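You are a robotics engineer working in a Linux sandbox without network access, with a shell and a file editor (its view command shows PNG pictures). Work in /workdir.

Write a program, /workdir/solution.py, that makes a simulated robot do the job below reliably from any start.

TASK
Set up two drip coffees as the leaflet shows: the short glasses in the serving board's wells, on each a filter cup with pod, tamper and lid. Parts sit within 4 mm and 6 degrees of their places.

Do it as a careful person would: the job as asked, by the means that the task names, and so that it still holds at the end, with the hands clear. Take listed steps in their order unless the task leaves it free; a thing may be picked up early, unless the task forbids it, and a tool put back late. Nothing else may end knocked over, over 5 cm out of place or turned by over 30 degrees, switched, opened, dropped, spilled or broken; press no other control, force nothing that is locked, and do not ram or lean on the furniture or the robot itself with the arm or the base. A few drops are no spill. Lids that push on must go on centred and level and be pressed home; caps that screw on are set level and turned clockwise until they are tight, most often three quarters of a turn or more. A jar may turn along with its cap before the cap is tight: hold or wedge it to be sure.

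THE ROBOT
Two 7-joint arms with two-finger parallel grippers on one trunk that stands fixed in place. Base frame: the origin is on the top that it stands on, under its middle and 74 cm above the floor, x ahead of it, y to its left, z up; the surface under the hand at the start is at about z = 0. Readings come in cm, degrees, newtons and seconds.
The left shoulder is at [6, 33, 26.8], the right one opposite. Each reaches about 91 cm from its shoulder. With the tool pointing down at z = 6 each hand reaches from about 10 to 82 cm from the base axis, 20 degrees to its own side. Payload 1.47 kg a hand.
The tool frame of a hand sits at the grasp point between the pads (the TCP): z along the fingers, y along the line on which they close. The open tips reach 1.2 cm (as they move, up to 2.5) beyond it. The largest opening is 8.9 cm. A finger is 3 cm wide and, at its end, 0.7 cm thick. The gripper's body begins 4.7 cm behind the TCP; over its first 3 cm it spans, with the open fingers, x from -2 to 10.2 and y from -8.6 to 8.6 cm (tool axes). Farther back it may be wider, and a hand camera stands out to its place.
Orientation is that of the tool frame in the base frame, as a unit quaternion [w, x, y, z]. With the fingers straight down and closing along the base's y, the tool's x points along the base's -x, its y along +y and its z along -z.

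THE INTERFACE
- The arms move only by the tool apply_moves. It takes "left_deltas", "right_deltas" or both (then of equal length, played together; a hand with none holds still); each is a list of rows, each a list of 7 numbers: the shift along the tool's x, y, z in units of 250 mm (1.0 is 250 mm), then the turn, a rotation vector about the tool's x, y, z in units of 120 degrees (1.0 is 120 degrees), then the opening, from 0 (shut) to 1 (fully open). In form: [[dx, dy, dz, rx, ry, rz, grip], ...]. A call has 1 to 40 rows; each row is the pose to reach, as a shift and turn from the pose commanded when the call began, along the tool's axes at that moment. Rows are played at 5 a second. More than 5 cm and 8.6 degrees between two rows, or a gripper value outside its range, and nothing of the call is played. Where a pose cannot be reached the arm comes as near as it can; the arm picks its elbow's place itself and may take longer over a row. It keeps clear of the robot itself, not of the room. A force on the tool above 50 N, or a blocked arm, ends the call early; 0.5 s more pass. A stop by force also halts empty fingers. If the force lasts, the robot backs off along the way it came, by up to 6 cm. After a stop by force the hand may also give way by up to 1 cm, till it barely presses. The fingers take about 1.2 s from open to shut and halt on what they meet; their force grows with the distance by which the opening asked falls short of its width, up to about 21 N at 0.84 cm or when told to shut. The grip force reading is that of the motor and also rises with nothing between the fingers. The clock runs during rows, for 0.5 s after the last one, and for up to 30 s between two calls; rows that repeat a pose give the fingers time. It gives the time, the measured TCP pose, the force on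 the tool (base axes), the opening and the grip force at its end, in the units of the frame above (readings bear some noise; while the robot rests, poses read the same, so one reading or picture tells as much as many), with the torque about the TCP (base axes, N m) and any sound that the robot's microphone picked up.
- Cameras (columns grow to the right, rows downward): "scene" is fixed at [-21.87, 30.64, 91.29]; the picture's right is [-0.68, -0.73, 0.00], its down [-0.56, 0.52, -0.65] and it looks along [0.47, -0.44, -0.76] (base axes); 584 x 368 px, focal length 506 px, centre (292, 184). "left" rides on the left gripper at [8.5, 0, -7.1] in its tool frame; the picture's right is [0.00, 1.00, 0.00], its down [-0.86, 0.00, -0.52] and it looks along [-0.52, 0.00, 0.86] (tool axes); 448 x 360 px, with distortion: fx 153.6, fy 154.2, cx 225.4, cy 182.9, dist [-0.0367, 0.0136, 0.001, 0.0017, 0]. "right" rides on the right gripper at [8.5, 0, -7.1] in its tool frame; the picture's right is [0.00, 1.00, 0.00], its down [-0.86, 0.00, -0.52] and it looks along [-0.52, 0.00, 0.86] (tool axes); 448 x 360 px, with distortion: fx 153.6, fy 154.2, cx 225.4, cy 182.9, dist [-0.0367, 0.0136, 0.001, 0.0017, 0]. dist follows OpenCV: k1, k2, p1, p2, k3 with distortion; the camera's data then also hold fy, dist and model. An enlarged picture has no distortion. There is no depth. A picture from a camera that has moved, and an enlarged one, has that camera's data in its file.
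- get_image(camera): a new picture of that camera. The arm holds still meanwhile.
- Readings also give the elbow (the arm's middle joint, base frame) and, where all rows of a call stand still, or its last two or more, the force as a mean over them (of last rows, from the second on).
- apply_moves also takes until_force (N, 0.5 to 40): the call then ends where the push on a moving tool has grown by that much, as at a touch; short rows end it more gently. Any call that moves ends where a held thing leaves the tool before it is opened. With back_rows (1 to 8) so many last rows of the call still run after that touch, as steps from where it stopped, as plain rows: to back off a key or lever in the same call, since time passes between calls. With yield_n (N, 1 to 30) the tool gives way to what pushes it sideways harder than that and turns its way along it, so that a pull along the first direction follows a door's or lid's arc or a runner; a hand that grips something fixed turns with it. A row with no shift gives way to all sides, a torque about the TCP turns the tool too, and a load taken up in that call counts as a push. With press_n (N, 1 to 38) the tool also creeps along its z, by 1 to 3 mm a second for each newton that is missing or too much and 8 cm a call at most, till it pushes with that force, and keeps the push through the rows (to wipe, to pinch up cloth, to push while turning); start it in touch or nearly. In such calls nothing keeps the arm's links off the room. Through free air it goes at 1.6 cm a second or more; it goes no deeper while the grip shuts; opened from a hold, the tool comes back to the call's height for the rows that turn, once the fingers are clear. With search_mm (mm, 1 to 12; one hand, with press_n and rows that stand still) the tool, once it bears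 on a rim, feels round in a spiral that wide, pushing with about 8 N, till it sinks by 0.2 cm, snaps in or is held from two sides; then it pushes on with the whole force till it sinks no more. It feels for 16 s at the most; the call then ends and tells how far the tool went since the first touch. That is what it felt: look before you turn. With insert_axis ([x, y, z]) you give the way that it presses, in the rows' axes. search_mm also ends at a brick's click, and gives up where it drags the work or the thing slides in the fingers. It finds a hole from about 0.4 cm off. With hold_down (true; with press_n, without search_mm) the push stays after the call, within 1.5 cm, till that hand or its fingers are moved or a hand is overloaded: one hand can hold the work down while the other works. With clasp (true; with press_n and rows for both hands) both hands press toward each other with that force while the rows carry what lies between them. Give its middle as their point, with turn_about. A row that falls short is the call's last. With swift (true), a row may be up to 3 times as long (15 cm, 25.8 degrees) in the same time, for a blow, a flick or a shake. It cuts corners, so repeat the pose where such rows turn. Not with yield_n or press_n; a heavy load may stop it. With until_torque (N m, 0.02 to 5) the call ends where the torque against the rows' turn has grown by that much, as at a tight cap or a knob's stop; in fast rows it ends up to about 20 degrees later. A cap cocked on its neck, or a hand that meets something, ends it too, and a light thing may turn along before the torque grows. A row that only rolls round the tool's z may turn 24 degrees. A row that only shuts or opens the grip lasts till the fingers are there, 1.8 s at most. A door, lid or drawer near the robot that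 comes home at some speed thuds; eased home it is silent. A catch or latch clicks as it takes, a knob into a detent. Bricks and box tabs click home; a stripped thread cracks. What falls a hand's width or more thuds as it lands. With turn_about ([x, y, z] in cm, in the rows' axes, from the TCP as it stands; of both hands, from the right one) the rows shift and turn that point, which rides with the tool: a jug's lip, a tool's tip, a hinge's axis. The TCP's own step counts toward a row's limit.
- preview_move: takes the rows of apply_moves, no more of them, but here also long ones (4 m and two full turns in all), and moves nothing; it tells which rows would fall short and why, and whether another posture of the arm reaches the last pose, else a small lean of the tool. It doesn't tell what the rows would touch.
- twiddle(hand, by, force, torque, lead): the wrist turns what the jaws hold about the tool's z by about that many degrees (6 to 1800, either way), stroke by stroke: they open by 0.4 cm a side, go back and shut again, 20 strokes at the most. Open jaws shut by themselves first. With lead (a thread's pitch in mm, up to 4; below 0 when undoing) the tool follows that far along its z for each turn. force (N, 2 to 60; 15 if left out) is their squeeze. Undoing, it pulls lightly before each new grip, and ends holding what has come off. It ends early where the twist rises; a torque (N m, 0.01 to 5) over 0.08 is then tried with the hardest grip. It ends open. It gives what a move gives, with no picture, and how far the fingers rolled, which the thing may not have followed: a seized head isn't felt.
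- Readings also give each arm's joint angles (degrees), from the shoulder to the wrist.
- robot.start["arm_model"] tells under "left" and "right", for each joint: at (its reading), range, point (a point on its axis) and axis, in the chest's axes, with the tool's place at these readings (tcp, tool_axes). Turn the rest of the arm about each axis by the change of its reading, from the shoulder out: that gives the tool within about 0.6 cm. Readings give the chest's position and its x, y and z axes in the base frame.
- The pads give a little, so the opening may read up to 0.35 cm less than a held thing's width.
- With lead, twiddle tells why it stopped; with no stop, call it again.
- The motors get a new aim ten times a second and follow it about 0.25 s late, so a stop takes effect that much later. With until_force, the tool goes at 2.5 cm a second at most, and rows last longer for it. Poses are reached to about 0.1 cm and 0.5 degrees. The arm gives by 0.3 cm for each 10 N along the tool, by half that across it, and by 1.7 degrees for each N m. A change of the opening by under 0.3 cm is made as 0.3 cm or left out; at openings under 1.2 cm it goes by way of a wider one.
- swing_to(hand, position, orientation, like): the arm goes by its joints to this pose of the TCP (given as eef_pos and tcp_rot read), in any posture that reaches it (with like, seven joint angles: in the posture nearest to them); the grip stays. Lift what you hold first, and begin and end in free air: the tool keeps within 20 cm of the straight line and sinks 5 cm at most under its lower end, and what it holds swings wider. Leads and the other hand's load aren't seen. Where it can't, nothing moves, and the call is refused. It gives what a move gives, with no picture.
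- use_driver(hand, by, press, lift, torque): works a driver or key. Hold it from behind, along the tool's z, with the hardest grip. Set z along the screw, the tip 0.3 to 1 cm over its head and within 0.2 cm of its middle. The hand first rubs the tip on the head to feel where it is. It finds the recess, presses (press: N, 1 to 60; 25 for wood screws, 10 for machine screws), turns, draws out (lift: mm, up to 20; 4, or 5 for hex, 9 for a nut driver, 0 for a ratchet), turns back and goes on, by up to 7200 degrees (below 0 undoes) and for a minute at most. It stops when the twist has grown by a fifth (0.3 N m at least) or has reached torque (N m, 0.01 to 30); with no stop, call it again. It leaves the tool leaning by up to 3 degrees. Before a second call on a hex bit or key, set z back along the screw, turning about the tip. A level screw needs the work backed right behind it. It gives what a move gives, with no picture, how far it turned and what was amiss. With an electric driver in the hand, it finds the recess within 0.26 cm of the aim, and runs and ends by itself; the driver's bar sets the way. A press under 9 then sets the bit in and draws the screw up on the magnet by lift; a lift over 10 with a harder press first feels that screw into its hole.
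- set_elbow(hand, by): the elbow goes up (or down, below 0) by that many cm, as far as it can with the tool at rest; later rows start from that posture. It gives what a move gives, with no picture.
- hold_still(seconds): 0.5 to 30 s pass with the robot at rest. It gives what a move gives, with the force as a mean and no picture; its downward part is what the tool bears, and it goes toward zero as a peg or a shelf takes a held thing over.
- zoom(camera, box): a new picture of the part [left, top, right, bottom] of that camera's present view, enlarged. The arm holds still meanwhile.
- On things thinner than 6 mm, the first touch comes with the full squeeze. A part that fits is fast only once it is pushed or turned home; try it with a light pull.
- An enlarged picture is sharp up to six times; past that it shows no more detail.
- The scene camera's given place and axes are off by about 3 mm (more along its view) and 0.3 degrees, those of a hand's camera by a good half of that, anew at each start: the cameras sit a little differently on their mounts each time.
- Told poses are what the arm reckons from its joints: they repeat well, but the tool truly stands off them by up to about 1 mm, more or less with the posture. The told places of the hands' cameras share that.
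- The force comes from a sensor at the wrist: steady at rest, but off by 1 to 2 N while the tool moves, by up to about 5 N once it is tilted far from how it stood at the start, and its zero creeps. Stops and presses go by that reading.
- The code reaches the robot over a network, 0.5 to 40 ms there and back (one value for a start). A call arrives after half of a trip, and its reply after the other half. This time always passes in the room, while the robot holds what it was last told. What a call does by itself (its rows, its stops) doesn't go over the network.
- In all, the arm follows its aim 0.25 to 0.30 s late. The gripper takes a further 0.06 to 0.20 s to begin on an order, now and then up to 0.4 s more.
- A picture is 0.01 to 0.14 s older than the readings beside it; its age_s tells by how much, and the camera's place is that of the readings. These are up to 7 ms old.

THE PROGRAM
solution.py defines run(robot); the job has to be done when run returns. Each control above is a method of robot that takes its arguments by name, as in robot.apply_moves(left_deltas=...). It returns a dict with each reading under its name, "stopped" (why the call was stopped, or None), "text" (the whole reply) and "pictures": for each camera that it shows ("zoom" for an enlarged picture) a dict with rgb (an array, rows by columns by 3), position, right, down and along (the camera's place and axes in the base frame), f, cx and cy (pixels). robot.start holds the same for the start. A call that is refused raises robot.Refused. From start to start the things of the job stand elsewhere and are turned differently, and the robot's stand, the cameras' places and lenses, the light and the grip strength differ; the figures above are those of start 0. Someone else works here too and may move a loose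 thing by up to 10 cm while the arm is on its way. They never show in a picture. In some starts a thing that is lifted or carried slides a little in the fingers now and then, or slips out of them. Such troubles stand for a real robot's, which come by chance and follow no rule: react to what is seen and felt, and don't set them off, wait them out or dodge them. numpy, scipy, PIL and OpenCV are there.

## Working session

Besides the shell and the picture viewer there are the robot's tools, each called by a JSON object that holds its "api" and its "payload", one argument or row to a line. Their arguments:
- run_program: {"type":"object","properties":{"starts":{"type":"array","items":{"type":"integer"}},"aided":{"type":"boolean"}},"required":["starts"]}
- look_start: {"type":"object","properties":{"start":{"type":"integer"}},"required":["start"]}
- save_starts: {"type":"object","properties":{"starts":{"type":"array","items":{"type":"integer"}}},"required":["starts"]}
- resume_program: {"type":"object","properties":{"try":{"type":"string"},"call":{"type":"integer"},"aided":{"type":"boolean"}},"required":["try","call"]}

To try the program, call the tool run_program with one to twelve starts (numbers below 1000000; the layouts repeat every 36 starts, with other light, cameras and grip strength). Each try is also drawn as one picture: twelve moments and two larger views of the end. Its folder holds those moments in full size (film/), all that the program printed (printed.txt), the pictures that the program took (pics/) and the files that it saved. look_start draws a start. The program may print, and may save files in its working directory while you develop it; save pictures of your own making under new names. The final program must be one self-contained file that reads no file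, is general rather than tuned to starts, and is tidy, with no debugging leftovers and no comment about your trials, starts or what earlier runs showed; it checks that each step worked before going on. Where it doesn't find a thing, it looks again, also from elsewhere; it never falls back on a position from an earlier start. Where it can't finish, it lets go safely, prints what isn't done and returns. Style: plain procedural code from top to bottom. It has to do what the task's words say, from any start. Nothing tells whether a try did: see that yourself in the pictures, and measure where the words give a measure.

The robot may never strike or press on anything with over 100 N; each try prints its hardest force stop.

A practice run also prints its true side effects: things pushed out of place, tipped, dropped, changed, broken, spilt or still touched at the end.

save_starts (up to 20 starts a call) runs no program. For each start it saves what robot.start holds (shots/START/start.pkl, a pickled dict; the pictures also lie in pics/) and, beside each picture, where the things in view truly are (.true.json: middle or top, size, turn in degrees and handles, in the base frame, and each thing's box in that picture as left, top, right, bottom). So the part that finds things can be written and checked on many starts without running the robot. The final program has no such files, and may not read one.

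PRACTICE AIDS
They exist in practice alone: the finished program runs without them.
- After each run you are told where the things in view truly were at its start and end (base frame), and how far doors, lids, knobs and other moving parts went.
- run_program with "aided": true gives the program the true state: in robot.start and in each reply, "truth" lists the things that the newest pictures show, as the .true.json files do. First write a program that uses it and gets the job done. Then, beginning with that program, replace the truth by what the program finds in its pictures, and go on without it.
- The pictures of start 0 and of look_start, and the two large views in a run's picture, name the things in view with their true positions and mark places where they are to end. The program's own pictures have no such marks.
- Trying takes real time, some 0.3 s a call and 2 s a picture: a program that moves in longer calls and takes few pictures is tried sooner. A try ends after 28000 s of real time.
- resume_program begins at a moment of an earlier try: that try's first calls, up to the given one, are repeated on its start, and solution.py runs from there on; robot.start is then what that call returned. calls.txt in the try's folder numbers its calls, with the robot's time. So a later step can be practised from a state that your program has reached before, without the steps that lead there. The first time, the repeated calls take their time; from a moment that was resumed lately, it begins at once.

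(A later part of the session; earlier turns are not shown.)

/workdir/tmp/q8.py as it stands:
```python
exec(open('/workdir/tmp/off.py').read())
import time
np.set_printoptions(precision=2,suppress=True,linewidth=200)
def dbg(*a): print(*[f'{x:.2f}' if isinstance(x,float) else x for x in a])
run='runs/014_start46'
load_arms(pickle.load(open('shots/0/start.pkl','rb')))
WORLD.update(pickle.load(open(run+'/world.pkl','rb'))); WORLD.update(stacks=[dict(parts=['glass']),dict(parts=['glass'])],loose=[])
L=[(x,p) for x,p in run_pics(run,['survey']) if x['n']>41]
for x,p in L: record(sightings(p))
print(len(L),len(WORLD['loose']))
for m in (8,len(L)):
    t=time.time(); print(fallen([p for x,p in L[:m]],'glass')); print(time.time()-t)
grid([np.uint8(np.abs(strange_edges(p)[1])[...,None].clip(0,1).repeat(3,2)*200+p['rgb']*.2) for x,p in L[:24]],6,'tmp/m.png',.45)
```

```bash
cd /workdir && cat dev/p5_survey.py dev/p6_handle.py
```

```text
# ---------------------------------------------------------------- finding the things


def look_around(robot):
    """Raises both hands and turns their cameras round to map the room; False if the leaflet does not show."""
    pictures = []
    for height, rolls in ((34, (40, -70)), (42, (-150, -20, 90))):
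        for hand in HANDS:
            rise(robot, hand, max(height, tool_pose(hand)[0][2]))
            pictures.append(take(robot, hand))
            q = posture(hand)
            for roll in np.sign(robot.start[hand + "_joint angles"][6]) * np.array(rolls):
                swing(robot, hand, np.array([*q[:6], roll]))
                pictures.append(take(robot, hand))
            ARMS[hand]["rest"] = posture(hand)
        map_room(pictures)
        if WORLD["leaflet"]:
            WORLD["board"] = board_in(pictures)
            dbg('room', WORLD['leaflet'], WORLD['wall'], WORLD['board'])
            for hand in HANDS:
                park(robot, hand)
            return True
    return False


def board_in(pictures):
    return fit_outline(pictures, "brown", board_outline, table_poses(np.arange(0.0, 180, 10)))


def forget(part):
    WORLD["loose"] = [p for p in WORLD["loose"] if p is not part]


def record(found):
    """Enters sightings in the list of loose parts; of two kinds seen in one place the better match stays."""
    for part in found:
        clash = [p for p in WORLD["loose"]
                 if apart(p["at"], part["at"]) < PARTS[p["kind"]]["radius"] + PARTS[part["kind"]]["radius"] - 1]
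        if on_table([part["at"]], -2)[0] and all(p["score"] < part["score"] for p in clash if p["kind"] != part["kind"]):
            for p in clash:
                forget(p)
            WORLD["loose"].append(part)


def loose(kind):
    """The loose parts of a kind, the surest first."""
    return sorted((p for p in WORLD["loose"] if p["kind"] == kind), key=lambda p: -p["score"])


def lacking(kind):
    """The stacks that are still without their part of this kind."""
    return [stack for stack in WORLD["stacks"] if kind not in stack["parts"]]


def table_spots():
    """Spots all over the table, as far as the arms reach and the leaflet leaves room."""
    spots = TABLE_GRID[24:115:4, 40:161:4].reshape(-1, 3)
    reach = np.min([apart(spots, ARMS[hand]["point"][0]) for hand in HANDS], 0)
    back, side, _ = in_frame(WORLD["leaflet"], spots)
    return spots[on_table(spots, 2) & (reach < 92) & ((back < -1) | (np.abs(side) > LEAFLET_HALF_WIDTH + 1))]


def views_of(spots, used):
    """As few high poses as will show these spots, away from those used before: (hand, posture, TCP, spots shown)."""
    views = []
    for hand in HANDS:
        for tcp, axes, q, cost in zip(*high_poses(hand, (18.0, 28.0, 38.0, 48.0, 58.0, 64.0), 33, -12)):
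            if np.isfinite(cost) and all(apart(tcp, before) > 9 for before in used):
                camera = camera_at(hand, tcp, axes)
                u, v, seen = project(camera, spots)
                steep = lean_of(unit(camera["position"] - spots)) < 42
                views.append((hand, q, tcp, cost, seen & steep & (np.abs(u - camera["cx"]) < 150) & (v > 22) & (v < 185)))
    todo, chosen = np.ones(len(spots), bool), []
    while views:
        *view, _, shown = max(views, key=lambda view: (view[4] & todo).sum() / (1 + 0.1 * view[3]))
        if not (shown & todo).any():
            break
        chosen.append((*view, spots[shown & todo]))
        todo &= ~shown
    return chosen


def find_board(robot):
    """Looks down on the table, first round the board's last place, until the board shows; False if it never does."""
    before, spots = WORLD["board"], table_spots()
    for area in [spots[apart(spots, before["at"]) < 6], spots] if before else [spots]:
        for hand, q, _, _ in views_of(area, []):
            board = travel(robot, hand, q) and board_in([take(robot, hand)])
            dbg('BOARD', board)
            if board:
                if before and abs(wrap(board["yaw"] - before["yaw"])) > 90:
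                    board["yaw"] += 180
                WORLD["board"] = board
                return True
    return False


def missing(kinds, least_score=0.0):
    return [kind for kind in kinds if sum(p["score"] > least_score for p in loose(kind)) < len(lacking(kind))]


def survey(robot, spots, used, kinds):
    """Looks down on these spots of the table until the parts of these kinds have been seen well; returns the pictures."""
    pictures = []
    for hand, q, tcp, shown in views_of(spots, used):
        if not missing(kinds, 0.75):
            break
        used.append(tcp)
        if not travel(robot, hand, q):
            continue
        u, v, _ = project(camera_at(hand, *tool_pose(hand)), shown)
        for left in (45, 150, 255):
            for top in (0, 85):
                if ((np.abs(u - left - 75) < 62) & (np.abs(v - top - 60) < 50)).any():
                    pictures.append(take(robot, hand, [left, top, left + 150, top + 120]))
                    record(sightings(pictures[-1]))
    dbg('survey', [(p['kind'], p['at'][:2].round(1).tolist(), round(p['score'], 2)) for p in WORLD['loose']])
    return pictures


def search(robot, kinds):
    """Looks for missing parts: first round where one was lost, then all over the table, and last for one that has fallen over."""
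    spots, used, pictures = table_spots(), [], []
    near = spots if WORLD["lost"] is None else spots[apart(spots, WORLD["lost"]) < 15]
    for area in (near, near, spots):
        if missing(kinds):
            pictures += survey(robot, area, used, kinds)
    for kind in missing(kinds) if pictures else []:
        part = fallen(pictures, kind)
        if part:
            WORLD["loose"].append(part)


# ---------------------------------------------------------------- taking a part and setting it down

YAWS = np.arange(0.0, 360, 7.5)
TILTS = (0, -12, 12, -24, 24, -35, -46, 46, -55, -65, -75)
ASIDE = 8.3  # how far a held part stands off its goal for the camera to see that goal
RELAY_COST = 20.0  # what it counts against a way that the part has to be set down and taken anew


def planned_grip(kind, tilt):
    """An upright part's base and axis in the tool frame, when it is taken with the fingers leaning by tilt."""
    part, axis = PARTS[kind], UP @ tool_axes(0.0, tilt)
    height = max(part["pinch"], part["floor"] - part["bite"] * axis[2] + 1.5 * abs(axis[0]))
    return dict(kind=kind, base=UP * (tip_reach(part["width"]) - part["bite"]) - height * axis, axis=axis)


def tilt_of(grip):
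    return np.degrees(np.arctan2(-grip["axis"][0], -grip["axis"][2]))


def turn_onto(axis, goal):
    """The smallest turn that takes one unit vector to another."""
    return Rotation.align_vectors([goal], [axis])[0].as_matrix()


def tips_below(axes, opening):
    """How far the lowest corner of the finger tips lies below the TCP."""
    return np.abs(axes[..., 2, :]) @ [1.5, opening / 2 + 0.7, tip_reach(opening)]


def approach(hand, grip, base, skip, aside=0.0, axis=UP):
    """The best way down to where the gripped part has this base and axis: its cost, first posture and lift.

    A way down to a stack begins aside of it, and is made with the part in the hand.
    """
    part, axes = PARTS[grip["kind"]], turn_onto(UP, axis) @ tool_axes(YAWS, tilt_of(grip))
    low = base - axes @ grip["base"]
    usable = (axes[:, 2, 2] < -0.2) & (np.abs(axes[:, 2, 1]) < 0.15) & (low[:, 2] > tips_below(axes, part["width"]) + 0.1)
    if apart(base, ARMS[hand]["point"][0]) > 95 or not usable.any():
        return np.inf, None, 0.0
    axes, low = axes[usable], low[usable]
    lift = max(tallest() + 1.5 - base[2], part["entry"] + 3.5 if aside else 6.0)
    path = [low + UP * lift + heading(YAWS[usable]) * aside, low + UP * lift, low + UP * (part["entry"] if aside and part["into"] == "cup" else 0)]
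    q, cost = rate(hand, path[not aside:], axes, part["gape"], grip if aside else None, skip)
    cost += 20 * np.abs(axes[:, 2, 1]) + 4 * shunned(hand, q, 25) + 12 * shunned(hand, q, 5)
    return cost.min() + abs(tilt_of(grip)) / 12, q[cost.argmin()], lift


def seat_of(stack, kind):
    return wells()[stack is WORLD["stacks"][1]] + UP * PARTS[kind]["seat"]


def way_in(hand, grip):
    """The best stack for a gripped part, with the way to it: cost, first posture, lift and stack."""
    kind, ways = grip["kind"], [(np.inf, None, 0.0, None)]
    if abs(tilt_of(grip)) <= PARTS[kind]["tilt"]:
        ways += [(*approach(hand, grip, seat_of(stack, kind), stack, ASIDE), stack) for stack in lacking(kind)]
    return min(ways, key=lambda way: way[0])


def best_taker(kind):
    """The hand and grip that are best for setting in a part of this kind, after the cost of doing so."""
    takers = [(hand, planned_grip(kind, tilt)) for hand in HANDS for tilt in TILTS[:3]]
    return min(((way_in(*taker)[0], *taker) for taker in takers), key=lambda way: way[0])


def choose(kind):
    """Which part to take next and how: the hand, the part, the grip and the posture over it; None if there is no way."""
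    best, choice, by_relay = np.inf, None, best_taker(kind)[0] + RELAY_COST
    for tilt in TILTS:
        if best < 3 + abs(tilt) / 6:
            break
        grip = planned_grip(kind, tilt)
        for hand in HANDS:
            ways = [(*approach(hand, grip, part["at"], part, axis=part["axis"]), part) for part in loose(kind)[:len(lacking(kind))]]
            cost, q, _, part = min(ways, key=lambda way: way[0])
            if cost < best:
                cost += min(way_in(hand, grip)[0], by_relay)
            if cost < best:
                best, choice = cost, (hand, part, grip, q)
    dbg('choose', kind, best, *((choice[0], choice[1]['at'], int(round(tilt_of(choice[2]))), choice[3].round()) if choice else ()))
    return choice


def inspect(robot, hand, kind, base, axis=UP, shift=0.4, tilt=4.0, squash=np.eye(3)):
    """Takes a close picture of a thing and measures it: its base and axis, or None if it is not there."""
    radius, height = np.max(RINGS[kind], 0)
    picture = take_of(robot, hand, base + axis * height / 2, 2 * radius + height / 2 + 2 + 3 * shift)
    found, direction, match = measure(picture, kind, base, axis, shift, tilt, squash)
    SPY.mark(kind, base, axis, found, direction, match)
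    return (found, direction) if match > 0.3 else None


def check_grip(robot, hand):
    """Measures how the part sits in the fingers now; False if it is gone."""
    if not gripping(hand):
        return False
    grip, (tcp, axes) = ARMS[hand]["load"], tool_pose(hand)
    kind, base, axis = grip["kind"], tcp + axes @ grip["base"], axes @ grip["axis"]
    narrowed = max(1 - READINGS[hand + "_opening"] / SOFT_POD_WIDTH, 0) if kind == "pod" else 0
    squash = np.eye(3) - narrowed * np.outer(axes[:, 1], axes[:, 1])
    seen = inspect(robot, hand, kind, base, axis, 0.35, 3.5, squash) or inspect(robot, hand, kind, base, axis, 0.9, 14.0, squash)
    if not seen:
        return False
    grip["base"] = (seen[0] - tcp) @ axes
    if PARTS[kind]["height"] * np.linalg.norm(seen[1] - axis) > 0.3:
        grip["axis"] = unit(seen[1] @ axes * [1, 0, 1])
    dbg('   grip', grip['base'], 'tilt', float(tilt_of(grip)))
    return True


def let_go(robot, hand, opening, height):
    ARMS[hand]["load"] = None
    move(robot, hand, opening=opening)
    rise(robot, hand, height)


def grasp(robot, hand, grip, base, axes, top):
    """From just above a part: goes down round it, closes and goes up to the height top; False if it has no hold."""
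    if not move(robot, hand, base - axes @ grip["base"], axes, step=0.4, feel=5):
        ARMS[hand]["load"] = dict(grip)
        move(robot, hand)
        if gripping(hand):
            rise(robot, hand, top)
            return True
    let_go(robot, hand, ARMS[hand]["opening"], top)
    return False


def pick(robot, hand, part, grip, q):
    """Goes to a loose part, makes sure that it is there and at rest, and lifts it."""
    kind, axis = part["kind"], part["axis"]
    gape, pinch = PARTS[kind]["gape"], PARTS[kind]["pinch"]
    if ARMS[hand]["opening"] != gape:
        move(robot, hand, opening=gape)
    if not travel(robot, hand, q):
        return False
    forget(part)
    WORLD["lost"], (tcp, axes) = part["at"], tool_pose(hand)
    record(sightings(take_of(robot, hand, bulk(part)[0], 19)))
    standing = next((p for p in loose(kind) if apart(p["at"], part["at"]) < 1.5), None)
    if standing:
        part = standing
    elif axis is UP:
        return False
    low = part["at"] - axes @ grip["base"]
    if clearance(hand, solve(hand, q, low, axes[None])[0], gape, None, part, False) < 0.1:
        return False
    move(robot, hand, low * [1, 1, 0] + UP * (max(tallest(), bulk(part)[2]) + 1 + tips_below(axes, gape)), step=1.5)
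    forget(part)
    seen = inspect(robot, hand, kind, part["at"], part["axis"], tilt=2.0 if standing else 4.0)
    if not seen or apart(seen[0], part["at"]) > 0.8:
        rise(robot, hand, tcp[2])
        return False
    base = seen[0] * [1, 1, 0] if standing else seen[0] + (seen[1] - axis) * pinch
    return grasp(robot, hand, grip, base, axes, tcp[2])


def held_over(hand, base):
    """The tool pose that sets the held part upright on this base."""
    grip, axes = ARMS[hand]["load"], tool_pose(hand)[1]
    axes = tool_axes(bearing(axes[:, 1]) - 90, tilt_of(grip))
    return base - axes @ grip["base"], axes


def lower(robot, hand, base, beyond):
    """Lowers the held part toward a place, and beyond it, until it bears; returns how far short of the place it stopped."""
    tcp, axes = held_over(hand, base)
    move(robot, hand, tcp - UP * beyond, axes, step=0.1, feel=2.5)
    dbg('   lowered, short by', float(tool_pose(hand)[0][2] - tcp[2]), 'off', (tool_pose(hand)[0] - tcp)[:2])
    return tool_pose(hand)[0][2] - tcp[2]


def insert(robot, hand, seat):
    """Lowers the held part into its seat, trying a little to each side where it hangs on the rim; False if it does not go in."""
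    kind = ARMS[hand]["load"]["kind"]
    rim = seat + UP * PARTS[kind]["entry"]
    for aside in [np.zeros(3), *0.15 * heading(np.array([0.0, 180, 90, 270]))]:
        move(robot, hand, *held_over(hand, rim + aside + UP * 0.8), step=1.5)
        if not check_grip(robot, hand):
            break
        move(robot, hand, *held_over(hand, rim + aside + UP * 0.8))
        if kind == "pod":  # the fingers do not fit into the cup beside it, so it is let go just inside the rim
            short = lower(robot, hand, rim + aside - UP * 0.3, 0.0)
        else:
            short = lower(robot, hand, seat + aside, 0.4)
        if short < (0.27 if kind in ("cup", "pod", "lid") else 0.5):
            return True
        rise(robot, hand, held_over(hand, rim)[0][2] + 0.8)
    return False


def set_in(robot, hand, stack, q, lift):
    """Sets the held part in its stack, checks by eye that it sits right, and takes it again if it does not."""
    kind = ARMS[hand]["load"]["kind"]
    part, seat = PARTS[kind], seat_of(stack, kind)
    under = seat * [1, 1, 0] + UP * (BOARD_TOP if kind == "glass" else PARTS[part["into"]]["seat"])
    if not (travel(robot, hand, q) and gripping(hand)):
        return False
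    seen = inspect(robot, hand, part["into"], under, tilt=1.0) or inspect(robot, hand, part["into"], under, shift=(1, 1, 0.3), tilt=1.0)
    if not seen:
        ARMS[hand]["shunned"].append(q)
        find_board(robot)
        return False
    view, seat = tool_pose(hand), seat + seen[0] - under
    aim = seat - 0.3 * stack["offset"]
    move(robot, hand, *held_over(hand, aim + UP * lift))
    top = tool_pose(hand)[0][2]
    for slack in (0.0, 0.03, 0.06, 0.06, np.inf):
        if not insert(robot, hand, aim) and gripping(hand):
            rise(robot, hand, top)
            return False
        grip, axes = ARMS[hand]["load"], tool_pose(hand)[1]
        let_go(robot, hand, part["width"] + (0.7 if kind == "tamper" else 1.8), top)
        move(robot, hand, *view)
        seen = inspect(robot, hand, kind, seat) or inspect(robot, hand, kind, seat + UP * 0.5, shift=0.8, tilt=12.0)
        if not seen:
            return False
        offset = (seen[0] - seat) * [1, 1, 0] + stack["offset"]
        dbg('PLACED', kind, 'rel', seen[0] - seat, 'abs', offset[:2], 'lean', float(lean_of(seen[1])))
        if kind == "pod" or max(np.linalg.norm(offset) - (0.22 if kind in FLANKS else 0.32), lean_of(seen[1]) - 4) < slack:
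            break
        aim = aim - 0.12 * unit(offset)
        base = seen[0] + (seen[1] - UP) * part["pinch"]
        move(robot, hand, (base - axes @ grip["base"]) * [1, 1, 0] + UP * top, axes)
        if not grasp(robot, hand, grip, base, axes, top):
            break
    if np.linalg.norm(offset) > 0.4 or lean_of(seen[1]) > 6:
        print(f"Not done well: a {kind} sits {np.linalg.norm(offset):.1f} cm off its place and leans by {lean_of(seen[1]):.0f} degrees.")
    stack["parts"].append(kind)
    if kind in ("glass", "cup"):
        stack["offset"] = offset
    return True


def set_down(robot, hand, onward=True):
    """Sets the held part on a free spot of the table; with onward, on one from which a hand can take it to a stack."""
    grip = ARMS[hand]["load"]
    kind, spots = grip["kind"], table_spots()
    _, taker, next_grip = best_taker(kind)
    free = room_gap(spots + UP, grip) - PARTS[kind]["radius"]
    awkward = apart(spots, tool_pose(hand)[0]) / 8 + 3 * np.maximum(7 - free, 0)
    for h, radius in [(hand, 46 + abs(tilt_of(grip)) / 2)] + [(taker, 46)] * onward:
        awkward += np.maximum(np.abs(apart(spots, ARMS[h]["point"][0]) - radius) - 9, 0)
    usable = np.flatnonzero((free > 2.5) & on_table(spots, 8) & (apart(spots, np.zeros(3)) > 18))
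    ways = []
    for spot in spots[usable[np.argsort(awkward[usable])[:30]]]:
        cost, q, _ = approach(hand, grip, spot, grip)
        ways.append((cost + (approach(taker, next_grip, spot, grip)[0] if onward and cost < 20 else 0), q, spot))
        if ways[-1][0] < 2.5 + abs(tilt_of(grip)) / 12:
            break
    for cost, q, spot in sorted(ways, key=lambda way: way[0])[:3]:
        if np.isfinite(cost) and gripping(hand) and travel(robot, hand, q):
            top = tool_pose(hand)[0][2]
            dbg('RELAY', spot, cost)
            move(robot, hand, *held_over(hand, spot + UP * 1.5), step=1.5)
            check_grip(robot, hand)
            lower(robot, hand, spot, 0.9)
            let_go(robot, hand, PARTS[kind]["gape"], top)
            record([dict(kind=kind, at=spot, axis=UP, score=1.5)])
            return True
    return False


def deliver(robot, hand):
    """Takes the held part to a stack, or else to a spot on the way there; the hand is empty afterward."""
    kind = ARMS[hand]["load"]["kind"]
    for _ in range(5):
        if not check_grip(robot, hand):
            break
        cost, q, lift, stack = way_in(hand, ARMS[hand]["load"])
        direct = cost < RELAY_COST or cost < best_taker(kind)[0] + RELAY_COST
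        if set_in(robot, hand, stack, q, lift) if direct else set_down(robot, hand):
            return
    if gripping(hand) and set_down(robot, hand, onward=False):
        return
    WORLD["lost"] = tool_pose(hand)[0]
    dbg('LOST', kind, WORLD['lost'], gripping(hand))
    SPY.dump(robot, hand)
    if gripping(hand):
        lower(robot, hand, WORLD["lost"] * [1, 1, 0], 0.9)
    let_go(robot, hand, PARTS[kind]["gape"], WORLD["lost"][2])


def do_step(robot, kind):
    """Gives both stacks their part of this kind; False if that fails."""
    for _ in range(12):
        search(robot, [kind])
        choice = loose(kind) and choose(kind)
        if not choice:
            break
        hand, _, _, q = choice
        if pick(robot, *choice):
            deliver(robot, hand)
        else:
            ARMS[hand]["shunned"].append(q)
        if not lacking(kind):
            return True
    return False


def run(robot):
    note(robot.start)
    load_arms(robot.start)
    WORLD.update(table=None, wall=None, leaflet=None, board=None, lost=None, loose=[],
                 stacks=[dict(parts=[], offset=np.zeros(3)) for _ in range(2)])
    if not look_around(robot) or not (WORLD["board"] or find_board(robot)):
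        print("Nothing is done: the leaflet or the board was not found.")
        return
    search(robot, STEPS)
    for kind in STEPS:
        if not do_step(robot, kind):
            break
    for hand in HANDS:
        park(robot, hand)
    missing = [f"{len(lacking(kind))} x {kind}" for kind in STEPS if lacking(kind)]
    print("Not set in: " + ", ".join(missing) if missing else "All parts of both coffees are set in.")
    SPY.judge(robot)
```

```bash
cd /workdir && cat dev/wrap.py build.sh tmp/off.py tmp/sum.py tmp/ed.py
```

```text
# ================= DEV ONLY =================
import json as _json, time as _time, traceback as _tb
_log = open('dev.log', 'w')
_pics = []
def dbg(*a):
    _log.write(f"[{READINGS.get('clock',0):6.1f}] " + ' '.join(np.array2string(x, precision=2, suppress_small=True) if isinstance(x, np.ndarray) else (f'{x:.2f}' if isinstance(x, float) else str(x)) for x in a) + '\n'); _log.flush()
_KIND={'short glass':'glass','filter cup':'cup','coffee pod':'pod','coffee tamper':'tamper','filter lid':'lid'}
def terr(kind, at, axis=UP):
    c = []
    for t in SPY.truth or []:
        if _KIND.get(t['name']) == kind:
            c.append((at + axis * PARTS[kind]['height'] / 2 - t['centre'], t['tilt']))
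        if kind == 'well' and t['name'] == 'serving board':
            c += [(at - np.array(t['centre']) - UP * 1.2 - s * WELL_OFFSET * heading(t['yaw']), 0) for s in (-1, 1)]
    if not c: return None
    d, tilt = min(c, key=lambda x: np.linalg.norm(x[0]))
    return f"{d.round(2).tolist()}t{tilt}"
class _Spy:
    def dump(s, robot, hand):
        if not s.truth: return
        robot.hold_still(seconds=1.5)
        for cam in ('scene', hand):
            t = robot.get_image(camera=cam).get('truth') or []
            dbg('   TRUTH', cam, [(_KIND[x['name']], x['centre'], x['tilt']) for x in t if x['name'] in _KIND and (x['tilt'] > 2 or np.linalg.norm(np.array(x['centre'][:2]) - WORLD['lost'][:2]) < 14)])
    def judge(s, robot):
        if not s.truth: return
        T = {}
        for cam in ('scene', 'left', 'right'):
            for x in robot.get_image(camera=cam).get('truth') or []: T[x['name'], tuple(x['centre'])] = x
        dbg('END', [(_KIND.get(x['name'], x['name'][-5:]), x['centre'], x['tilt']) for x in T.values() if x['tilt'] > 1])
    def mark(s, kind, base, axis, found, direction, match):
        import sys
        dbg('  see', kind, sys._getframe(2).f_code.co_name, 'pic', s.pic, 'moved', found - base, 'lean', float(lean_of(direction)), 'match', float(match), 'err', terr(kind, found, direction))
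        _pics[-1]['fit'] = dict(kind=kind, base=base.tolist(), axis=axis.tolist(), found=found.tolist(), direction=direction.tolist(), match=float(match))
    def __init__(s, r): s.r = r; s.start = r.start; s.Refused = r.Refused; s.n = 0; s.pic = 0; s.truth = r.start.get('truth')
    def __getattr__(s, name):
        def call(**k):
            s.n += 1
            try: out = getattr(s.r, name)(**k)
            except s.r.Refused as e:
                dbg('REFUSED', s.n, name, str(k)[:200], e); raise
            if name == 'zoom':
                s.pic += 1
                import sys
                f = sys._getframe(1); names = []
                while f and len(names) < 5: names.append(f.f_code.co_name); f = f.f_back
                h = k['camera']
                _pics.append(dict(n=s.pic, call=s.n, hand=h, by=names, truth=out.get('truth'), tcp=READINGS[h+'_eef_pos'], rot=READINGS[h+'_tcp_rot'], opening=READINGS[h+'_opening'], load=(ARMS[h]['load'] or {}).get('kind')))
                if out.get('truth'): s.truth = out['truth']
            elif name in ('apply_moves', 'swing_to'):
                h = k.get('hand') or ('left' if 'left_deltas' in k else 'right')
                _log.write(f"    #{s.n} {name[:5]} {h[0]} {out[h+'_eef_pos']} q{[round(x) for x in out[h+'_joint angles']]} F{out[h+'_force']} op{out[h+'_opening']} {out[h+'_finger_force']}N {(out['stopped'] or '')[:90]} {' '.join(f'{a}={b}' for a,b in out.items() if 'sound' in a or 'heard' in a or 'short' in a)}\n"); _log.flush()
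            return out
        return call
_run = run
def run(robot):
    global SPY
    SPY = _Spy(robot); t = _time.time()
    try: _run(SPY)
    except Exception: dbg('EXC', _tb.format_exc()); print(_tb.format_exc()[-600:])
    finally:
        dbg('real time', _time.time() - t, 'cpu', _time.process_time())
        import pickle; pickle.dump({k: WORLD.get(k) for k in ('wall', 'table', 'leaflet', 'board')}, open('world.pkl', 'wb'))
        _json.dump(_pics, open('pics.json', 'w'))
#!/bin/bash
cd /workdir; cat dev/p[0-9]_*.py dev/wrap.py > solution.py; python3 -m py_compile solution.py
import json,glob,numpy as np,cv2,pickle,os,sys
from PIL import Image
for f in sorted(glob.glob('/workdir/dev/p[0-9]_*.py')): exec(open(f).read())
def dbg(*a): pass
KIND={'short glass':'glass','filter cup':'cup','coffee pod':'pod','coffee tamper':'tamper','filter lid':'lid'}
def loadpic(base):
    p=json.load(open(base+'.json')); 
    for k in ('position','right','down','along'): p[k]=np.array(p[k])
    p['rgb']=np.array(Image.open(base+'.png').convert('RGB')); return p
class Fake:
    def __init__(s,p): s.p=p
    def zoom(s,**k): return {'pictures':{'zoom':s.p}}
def run_pics(run,by=None):
    L=json.load(open(f'{run}/pics.json'))
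    for h in HANDS: ARMS.setdefault(h,{})['lens']=loadpic(f'{run}/pics/000_{h}')
    files=sorted(glob.glob(f'{run}/pics/*_zoom.png'),key=lambda f:int(os.path.basename(f).split('_')[0]))
    for x,f in zip(L,files):
        if by and not set(by)&set(x['by']): continue
        base=f[:-4]; x['call']=os.path.basename(base)[:-5]
        x['file']=base+'.png'
        yield x,take(Fake(loadpic(base)),x['hand'])
def tparts(truth):
    return [(KIND[t['name']],np.array([*t['centre'][:2],t['foot_top_z'][0]]),t) for t in truth or [] if t['name'] in KIND]
def draw(p,rings,base,axis,col=(255,0,0),im=None):
    im=p['rgb'].copy() if im is None else im
    for r,z in rings:
        u,v,s=project(p,circle(base,axis,r,z,48)[0])
        for a,b in zip(u[s],v[s]): im[int(b+.5),int(a+.5)]=col; im[min(int(b+.5)+1,im.shape[0]-1),int(a+.5)]=col; im[int(b+.5),min(int(a+.5)+1,im.shape[1]-1)]=col
    return im
def grid(ims,cols,out,scale=1):
    h=max(i.shape[0] for i in ims); w=max(i.shape[1] for i in ims); rows=-(-len(ims)//cols)
    W=np.zeros((h*rows,w*cols,3),np.uint8)
    for k,i in enumerate(ims): W[k//cols*h:k//cols*h+i.shape[0],k%cols*w:k%cols*w+i.shape[1]]=i
    if scale!=1: W=cv2.resize(W,None,fx=scale,fy=scale,interpolation=cv2.INTER_AREA)
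    Image.fromarray(W).save(out)
import sys,re,numpy as np
for d in sys.argv[1:]:
    L=[l for l in open(d+'/dev.log')]
    ev=[l for l in L if not l.startswith('    #')]
    c=lambda k:sum(k in l for l in ev)
    placed=[l for l in ev if 'PLACED' in l]
    ab=[np.hypot(*map(float,re.search(r'abs \[(.*?)\]',l)[1].split())) for l in placed]
    le=[float(l.split('lean')[1]) for l in placed]
    short=[float(re.search(r'short by (\S+)',l)[1]) for l in ev if 'short by' in l]
    F=max(np.linalg.norm(eval(re.search(r' F(\[.*?\])',l)[1])) for l in L if l.startswith('    #'))
    print(d[5:],'choose',c('choose'),'placed',len(placed),'relay',c('RELAY'),'lost',c('LOST'),'noroute',c('NOROUTE'),'swingfail',c('SWINGFAIL'),'left',sum('left the tool' in l for l in L),'exc',c('EXC'),'maxabs %.2f maxlean %.1f short %.2f..%.2f F %.0f'%(max(ab,default=0),max(le,default=0),min(short,default=0),max(short,default=0),F),ev[-1].split(']')[1].strip())
def sub(path,*pairs):
    s=open(path).read()
    for a,b in pairs:
        assert s.count(a)==1,(path,a,s.count(a))
        s=s.replace(a,b)
    open(path,'w').write(s)
def between(path,a,b,new):
    s=open(path).read(); i=s.index(a); j=s.index(b,i) if b else len(s)
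    open(path,'w').write(s[:i]+new+s[j:])
```

```bash
cd /workdir && sed -i "s|load_arms(pickle.load(open('shots/0/start.pkl','rb')))|st=pickle.load(open('shots/0/start.pkl','rb')); note(st); load_arms(st)|" tmp/q8.py && python3 tmp/q8.py
```

```text
47 8
FALLEN glass 8 0.20 [ 36.2   8.6   2.8  86.3 267.8] 0.17 [30.6  8.7  0.4 76.1 -3.9] 0.17 [ 37.1   9.6   6.7 104.  176.4] 0.14 [ 42.7   7.3   4.  109.2 178.9]
{'kind': 'glass', 'at': array([36.36, 12.45,  2.59]), 'axis': array([-0.04, -1.  ,  0.06]), 'score': np.float64(0.19578203739691488)}
5.897770881652832
FALLEN glass 47 0.19 [ 36.2   8.6   2.9  86.1 268.2] 0.14 [ 35.3  10.8   5.5  25.4 209.2] 0.14 [ 37.1   9.6   6.7 104.3 176.7] 0.12 [ 35.6   9.6   5.   30.2 246. ]
{'kind': 'glass', 'at': array([36.33, 12.47,  2.63]), 'axis': array([-0.03, -1.  ,  0.07]), 'score': np.float64(0.18611067882254548)}
14.315752029418945
```

View /workdir/tmp/m.png

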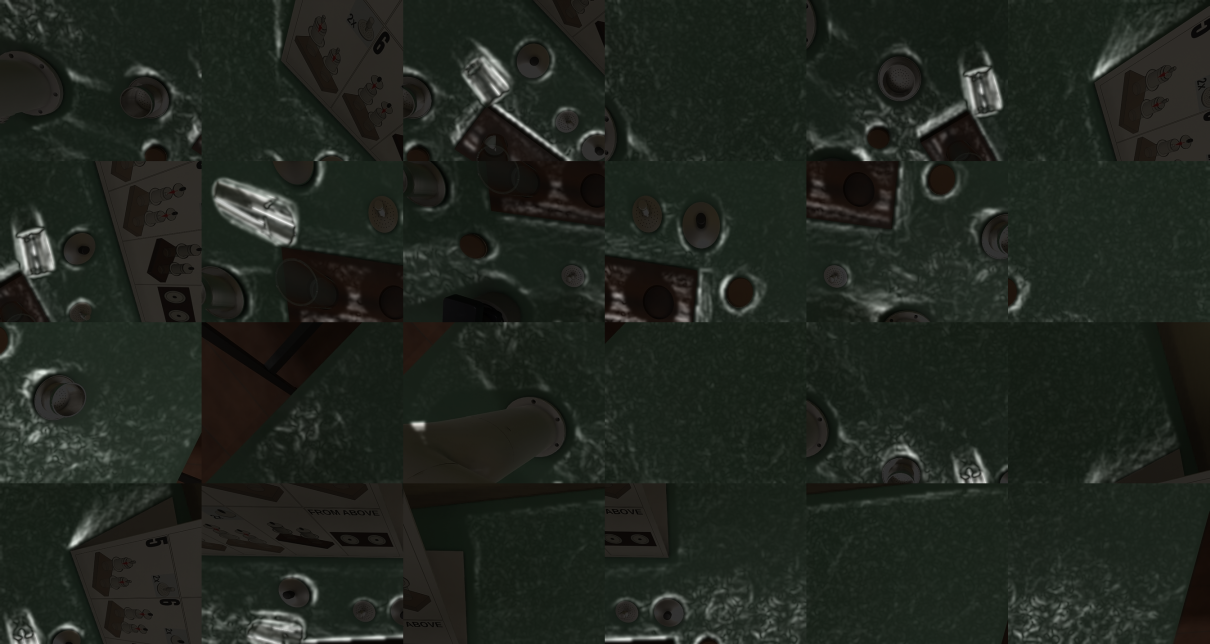

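```bash
cd /workdir && ./build.sh && echo ok
```

```text
ok
```

{"api": "run_program", "payload": {
  "starts": [36,39,40,41,42,46,49],
  "aided": true
}}

```text
start 36: the program ran to its end; ended at 340 s after 270 calls; force stops 0; side effects: none; picture: runs/015_start36/film.png
truly, at the start (base frame, cm): serving board middle [32.7, -3.4, 1.2], turned -79.0 degrees; short glass middle [12.6, 1.3, 3.9], turned 133.0 degrees; filter cup middle [31.4, 33.1, 2.9], turned 34.0 degrees; coffee pod middle [19.3, -9.1, 0.8], turned -12.0 degrees; coffee tamper middle [41.5, 10.0, 1.5], turned 23.0 degrees; filter lid middle [45.6, -9.4, 1.5], turned -164.0 degrees; short glass middle [16.7, -18.3, 3.9], turned -152.0 degrees; filter cup middle [36.1, -40.8, 2.9], turned -76.0 degrees; coffee pod middle [38.9, -29.5, 0.8], turned 129.0 degrees; coffee tamper middle [32.1, -21.2, 1.5], turned -157.0 degrees; filter lid middle [49.7, -28.9, 1.5], turned -73.0 degrees; coffee leaflet middle [66.4, -0.4, 13.3], turned -84.0 degrees
truly, at the end (base frame, cm): serving board middle [32.7, -3.4, 1.2], turned -79.0 degrees; short glass middle [31.5, 2.7, 5.1], turned 163.0 degrees; filter cup middle [34.0, -9.5, 11.3], turned 4.0 degrees; filter lid middle [33.9, -9.5, 15.1], turned -127.0 degrees; short glass middle [34.0, -9.4, 5.1], turned -168.0 degrees; filter cup middle [31.3, 2.7, 11.3], turned -9.0 degrees; filter lid middle [31.3, 2.7, 15.1], turned -28.0 degrees
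All parts of both coffees are set in.

start 39: the program ran to its end; ended at 369 s after 295 calls; force stops 0; side effects: none; picture: runs/015_start39/film.png
truly, at the start (base frame, cm): serving board middle [28.2, -9.7, 1.2], turned -56.0 degrees; short glass middle [13.2, -9.7, 3.9], turned 41.0 degrees; filter cup middle [6.2, 13.4, 2.9], turned -151.0 degrees; coffee pod middle [41.9, -11.0, 0.8], turned 88.0 degrees; coffee tamper middle [37.7, 3.6, 1.5], turned -12.0 degrees; filter lid middle [29.2, 15.8, 1.5], turned 25.0 degrees; short glass middle [37.3, -32.8, 3.9], turned 145.0 degrees; filter cup middle [52.3, -34.1, 2.9], turned 153.0 degrees; coffee pod middle [18.5, -18.5, 0.8], turned -17.0 degrees; coffee tamper middle [27.0, -28.6, 1.5], turned -91.0 degrees; filter lid middle [57.1, -19.5, 1.5], turned 13.0 degrees; coffee leaflet middle [57.9, 9.1, 13.3], turned -57.0 degrees
truly, at the end (base frame, cm): serving board middle [28.2, -9.7, 1.2], turned -56.0 degrees; short glass middle [24.8, -4.6, 5.1], turned 41.0 degrees; filter cup middle [24.7, -4.7, 11.3], turned 141.0 degrees; filter lid middle [31.6, -14.7, 15.1], turned 3.0 degrees; short glass middle [31.7, -14.9, 5.1], turned -177.0 degrees; filter cup middle [31.6, -14.9, 11.3], turned -169.0 degrees; filter lid middle [24.7, -4.7, 15.1], turned 55.0 degrees
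All parts of both coffees are set in.

start 40: the program ran to its end; ended at 403 s after 352 calls; force stops 0; side effects: none; picture: runs/015_start40/film.png
truly, at the start (base frame, cm): serving board middle [42.2, 22.1, 1.2], turned -139.0 degrees; short glass middle [70.4, 40.7, 3.9], turned 12.0 degrees; filter cup middle [53.0, 52.3, 2.9], turned -168.0 degrees; coffee pod middle [61.7, 29.8, 0.8], turned -24.0 degrees; coffee tamper middle [76.5, 20.4, 1.5], turned 88.0 degrees; filter lid middle [26.5, 10.8, 1.5], turned 12.0 degrees; short glass middle [10.1, 21.0, 3.9], turned 146.0 degrees; filter cup middle [32.5, 32.2, 2.9], turned -97.0 degrees; coffee pod middle [28.8, -8.2, 0.8], turned 6.0 degrees; coffee tamper middle [49.2, 5.5, 1.5], turned -24.0 degrees; filter lid middle [16.7, 2.2, 1.5], turned -132.0 degrees; coffee leaflet middle [57.4, -9.9, 13.3], turned -135.0 degrees
truly, at the end (base frame, cm): serving board middle [42.2, 22.1, 1.2], turned -139.0 degrees; short glass middle [46.9, 26.3, 5.1], turned -4.0 degrees; filter cup middle [46.8, 26.2, 11.3], turned 165.0 degrees; filter lid middle [46.7, 26.3, 15.1], turned 34.0 degrees; short glass middle [37.4, 18.0, 5.1], turned -169.0 degrees; filter cup middle [37.5, 18.1, 11.3], turned -104.0 degrees; filter lid middle [37.5, 18.1, 15.1], turned -139.0 degrees
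All parts of both coffees are set in.

start 41: the program ran to its end; ended at 413 s after 339 calls; force stops 0; side effects: none; picture: runs/015_start41/film.png
truly, at the start (base frame, cm): serving board middle [33.0, -0.6, 1.2], turned 83.0 degrees; short glass middle [47.0, 16.1, 3.9], turned 72.0 degrees; filter cup middle [35.6, 39.7, 2.9], turned 5.0 degrees; coffee pod middle [47.9, 7.1, 0.8], turned -54.0 degrees; coffee tamper middle [16.1, 14.2, 1.5], turned -26.0 degrees; filter lid middle [37.9, 24.7, 1.5], turned -44.0 degrees; short glass middle [37.2, -20.6, 3.9], turned 132.0 degrees; filter cup middle [11.4, -21.4, 2.9], turned 157.0 degrees; coffee pod middle [40.1, -30.8, 0.8], turned 92.0 degrees; coffee tamper middle [18.6, 6.3, 1.5], turned -101.0 degrees; filter lid middle [47.4, -8.8, 1.5], turned 15.0 degrees; coffee leaflet middle [65.4, -2.5, 13.3], turned -99.0 degrees
truly, at the end (base frame, cm): serving board middle [33.0, -0.6, 1.2], turned 83.0 degrees; short glass middle [32.2, -6.8, 5.1], turned 70.0 degrees; filter cup middle [33.7, 5.6, 11.3], turned -55.0 degrees; filter lid middle [33.7, 5.5, 15.1], turned -74.0 degrees; short glass middle [33.7, 5.5, 5.1], turned 147.0 degrees; filter cup middle [32.2, -6.9, 11.3], turned 139.0 degrees; filter lid middle [32.2, -6.9, 15.1], turned 66.0 degrees
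All parts of both coffees are set in.

start 42: the program ran to its end; ended at 367 s after 296 calls; force stops 0; side effects: none; picture: runs/015_start42/film.png
truly, at the start (base frame, cm): serving board middle [34.5, -18.7, 1.2], turned -80.0 degrees; short glass middle [16.1, 4.2, 3.9], turned 2.0 degrees; filter cup middle [14.3, -20.0, 2.9], turned 61.0 degrees; coffee pod middle [32.9, 0.7, 0.8], turned 26.0 degrees; coffee tamper middle [24.5, 19.8, 1.5], turned 10.0 degrees; filter lid middle [46.7, 6.4, 1.5], turned 27.0 degrees; short glass middle [52.9, -51.7, 3.9], turned 172.0 degrees; filter cup middle [38.7, -53.1, 2.9], turned -167.0 degrees; coffee pod middle [20.0, -33.8, 0.8], turned -2.0 degrees; coffee tamper middle [48.4, -7.8, 1.5], turned -175.0 degrees; filter lid middle [52.8, -22.1, 1.5], turned -149.0 degrees; coffee leaflet middle [63.1, 3.8, 13.3], turned -76.0 degrees
truly, at the end (base frame, cm): serving board middle [34.5, -18.7, 1.2], turned -80.0 degrees; short glass middle [33.5, -12.5, 5.1], turned -28.0 degrees; filter cup middle [35.6, -24.9, 11.3], turned -7.0 degrees; filter lid middle [35.5, -24.9, 15.1], turned -122.0 degrees; short glass middle [35.7, -24.8, 5.1], turned -122.0 degrees; filter cup middle [33.6, -12.5, 11.3], turned -99.0 degrees; filter lid middle [33.5, -12.6, 15.1], turned -105.0 degrees
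All parts of both coffees are set in.

start 46: the program ran to its end; ended at 395 s after 321 calls; force stops 0; side effects: none; picture: runs/015_start46/film.png
truly, at the start (base frame, cm): serving board middle [30.2, -8.7, 1.2], turned -78.0 degrees; short glass middle [38.3, 16.6, 3.9], turned -48.0 degrees; filter cup middle [22.3, 15.7, 2.9], turned 78.0 degrees; coffee pod middle [13.7, 5.8, 0.8], turned 163.0 degrees; coffee tamper middle [43.7, -9.0, 1.5], turned -146.0 degrees; filter lid middle [43.5, 7.1, 1.5], turned 70.0 degrees; short glass middle [49.0, -28.6, 3.9], turned -10.0 degrees; filter cup middle [33.2, -43.1, 2.9], turned 65.0 degrees; coffee pod middle [38.2, -27.8, 0.8], turned 3.0 degrees; coffee tamper middle [14.2, -14.0, 1.5], turned -12.0 degrees; filter lid middle [45.2, -18.0, 1.5], turned 160.0 degrees; coffee leaflet middle [62.7, 5.5, 13.3], turned -81.0 degrees
truly, at the end (base frame, cm): serving board middle [30.2, -8.7, 1.2], turned -78.0 degrees; short glass middle [31.6, -14.8, 5.1], turned -70.0 degrees; filter cup middle [31.6, -14.6, 11.3], turned 37.0 degrees; filter lid middle [28.8, -2.6, 15.1], turned 78.0 degrees; short glass middle [28.9, -2.6, 5.1], turned 33.0 degrees; filter cup middle [28.8, -2.7, 11.3], turned 140.0 degrees; filter lid middle [31.5, -14.4, 15.1], turned 149.0 degrees
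All parts of both coffees are set in.

start 49: the program ran to its end; ended at 400 s after 316 calls; force stops 0; side effects: none; picture: runs/015_start49/film.png
truly, at the start (base frame, cm): serving board middle [20.2, -13.1, 1.2], turned -165.0 degrees; short glass middle [20.4, 2.9, 3.9], turned -173.0 degrees; filter cup middle [12.4, 16.1, 2.9], turned 111.0 degrees; coffee pod middle [30.0, 7.9, 0.8], turned 68.0 degrees; coffee tamper middle [36.0, 29.3, 1.5], turned 72.0 degrees; filter lid middle [42.0, -12.8, 1.5], turned -57.0 degrees; short glass middle [42.4, 5.5, 3.9], turned -9.0 degrees; filter cup middle [35.3, -27.8, 2.9], turned -6.0 degrees; coffee pod middle [34.5, -39.4, 0.8], turned -70.0 degrees; coffee tamper middle [18.8, -29.3, 1.5], turned -14.0 degrees; filter lid middle [43.1, 19.5, 1.5], turned -105.0 degrees; coffee leaflet middle [62.1, 10.1, 13.3], turned -75.0 degrees
truly, at the end (base frame, cm): serving board middle [20.2, -13.1, 1.2], turned -165.0 degrees; short glass middle [26.2, -11.5, 5.1], turned 165.0 degrees; filter cup middle [14.2, -14.8, 11.3], turned -46.0 degrees; filter lid middle [26.3, -11.5, 15.1], turned -72.0 degrees; short glass middle [14.1, -14.8, 5.1], turned -10.0 degrees; filter cup middle [26.3, -11.5, 11.3], turned -6.0 degrees; filter lid middle [14.2, -14.8, 15.1], turned 113.0 degrees
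All parts of both coffees are set in.
```

```bash
cd /workdir && python3 tmp/sum.py runs/015_* && for r in runs/015_*; do echo $r; grep -h 'LOST\|FALLEN\|TRUTH\|left the tool\|EXC\|NOROUTE\|SWINGFAIL' $r/dev.log | cut -c1-220; done; cat tmp/err.py | head -30
```

```text
015_start36 choose 11 placed 10 relay 0 lost 0 noroute 0 swingfail 0 left 0 exc 0 maxabs 0.18 maxlean 2.1 short -0.28..0.11 F 3 real time 404.38 cpu 22.55
015_start39 choose 10 placed 10 relay 0 lost 0 noroute 0 swingfail 0 left 0 exc 0 maxabs 0.19 maxlean 1.9 short -0.22..0.09 F 3 real time 429.17 cpu 23.96
015_start40 choose 10 placed 10 relay 0 lost 0 noroute 0 swingfail 0 left 0 exc 0 maxabs 0.22 maxlean 2.6 short -0.27..0.07 F 2 real time 479.79 cpu 31.86
015_start41 choose 11 placed 10 relay 0 lost 1 noroute 0 swingfail 1 left 1 exc 0 maxabs 0.24 maxlean 2.5 short -0.26..0.13 F 2 real time 478.19 cpu 27.45
015_start42 choose 11 placed 10 relay 0 lost 0 noroute 0 swingfail 0 left 0 exc 0 maxabs 0.27 maxlean 2.8 short -0.41..0.09 F 3 real time 432.62 cpu 26.24
015_start46 choose 11 placed 10 relay 0 lost 0 noroute 0 swingfail 0 left 0 exc 0 maxabs 0.15 maxlean 4.3 short -0.18..0.16 F 2 real time 458.97 cpu 27.24
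015_start49 choose 11 placed 10 relay 1 lost 0 noroute 0 swingfail 0 left 0 exc 0 maxabs 0.15 maxlean 2.4 short -0.23..0.29 F 2 real time 470.10 cpu 26.14
runs/015_start36
runs/015_start39
runs/015_start40
runs/015_start41
    #295 swing r [41.35, -12.38, 19.34] q[30, -9, 0, 133, 0, 56, -7] F[0.5, -0.4, 0.1] op0.0 15.3N stopped (right hand): the held thing left the tool; the commanded pose is now the measured heard=thud
[ 366.0] SWINGFAIL right [ 30.  -9.  -0. 133.   0.  56.  -7.] [ 45. -36.  -0. 151.  -0.  65.  -0.] [3.69 3.77]
[ 366.0] LOST lid [ 41.35 -12.38  19.34] False
[ 366.0]    TRUTH scene [('glass', [32.2, -6.8, 5.1], 0), ('pod', [32.0, -6.9, 10.0], 0), ('cup', [32.2, -6.9, 11.3], 0), ('tamper', [32.4, -6.8, 12.3], 0), ('lid', [40.4, -13.7, 1.5], 0)]
[ 366.0]    TRUTH right [('glass', [32.2, -6.8, 5.1], 0), ('pod', [32.0, -6.9, 10.0], 0), ('cup', [32.2, -6.9, 11.3], 0), ('tamper', [32.4, -6.8, 12.3], 0), ('lid', [40.4, -13.7, 1.5], 0)]
runs/015_start42
runs/015_start46
runs/015_start49
import json,sys,re,collections,numpy as np
from scipy.spatial.transform import Rotation
np.set_printoptions(precision=2,suppress=True,linewidth=200)
R=collections.defaultdict(list); Z=collections.defaultdict(list); rows=[]
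for d in sys.argv[1:]:
    P={p['n']:p for p in json.load(open(d+'/pics.json'))}
    tgt=held=None
    for l in open(d+'/dev.log'):
        m=re.search(r'see (\w+) (\w+) pic (\d+) .* err (\[.*?\])t',l)
        if m:
            p=P[int(m[3])]; e=np.array(eval(m[4])); w,x,y,z=p['rot']; A=Rotation.from_quat([x,y,z,w]).as_matrix()
            yy=A[:,1]*[1,1,0]; yy/=np.linalg.norm(yy); F=np.array([np.cross(yy,[0,0,-1]),yy,[0,0,1]]); e=F@e
            tilt=np.degrees(np.arccos(-A[2,2]))
            Z[d,p['hand'],m[1],m[2]].append(e)
            if m[2]=='check_grip': held=(m[1],e,tilt)
            elif m[2]=='set_in' and p['load']: tgt=e
        m=re.search(r'short by (\S+) off \[(.*?)\]',l)
        if m and tgt is not None:
            off=F[:2,:2]@np.array(list(map(float,m[2].split())))
            R[held[0]].append([*(held[1]-tgt),float(m[1]),*off,held[2]]); rows.append((d[5:],held[0],held[1]-tgt,float(m[1]),off)); tgt=None
for k,v in R.items():
    v=np.array(v); print(k,len(v),'mean',v.mean(0),'sd',v.std(0),'max',np.abs(v).max(0))
print('per view: mean and sd of error (x,y,z) after removing each camera\'s mean')
cam=collections.defaultdict(list)
for (d,h,k,f),v in Z.items(): cam[d,h]+=v
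cam={k:np.mean(v,0) for k,v in cam.items()}
print('camera sd',np.std(list(cam.values()),0),'mean',np.mean(list(cam.values()),0))
W=collections.defaultdict(list)
for (d,h,k,f),v in Z.items(): W[k,f]+=list(np.array(v)-cam[d,h])
for k in sorted(W): print(k,len(W[k]),np.mean(W[k],0),np.std(W[k],0))
```

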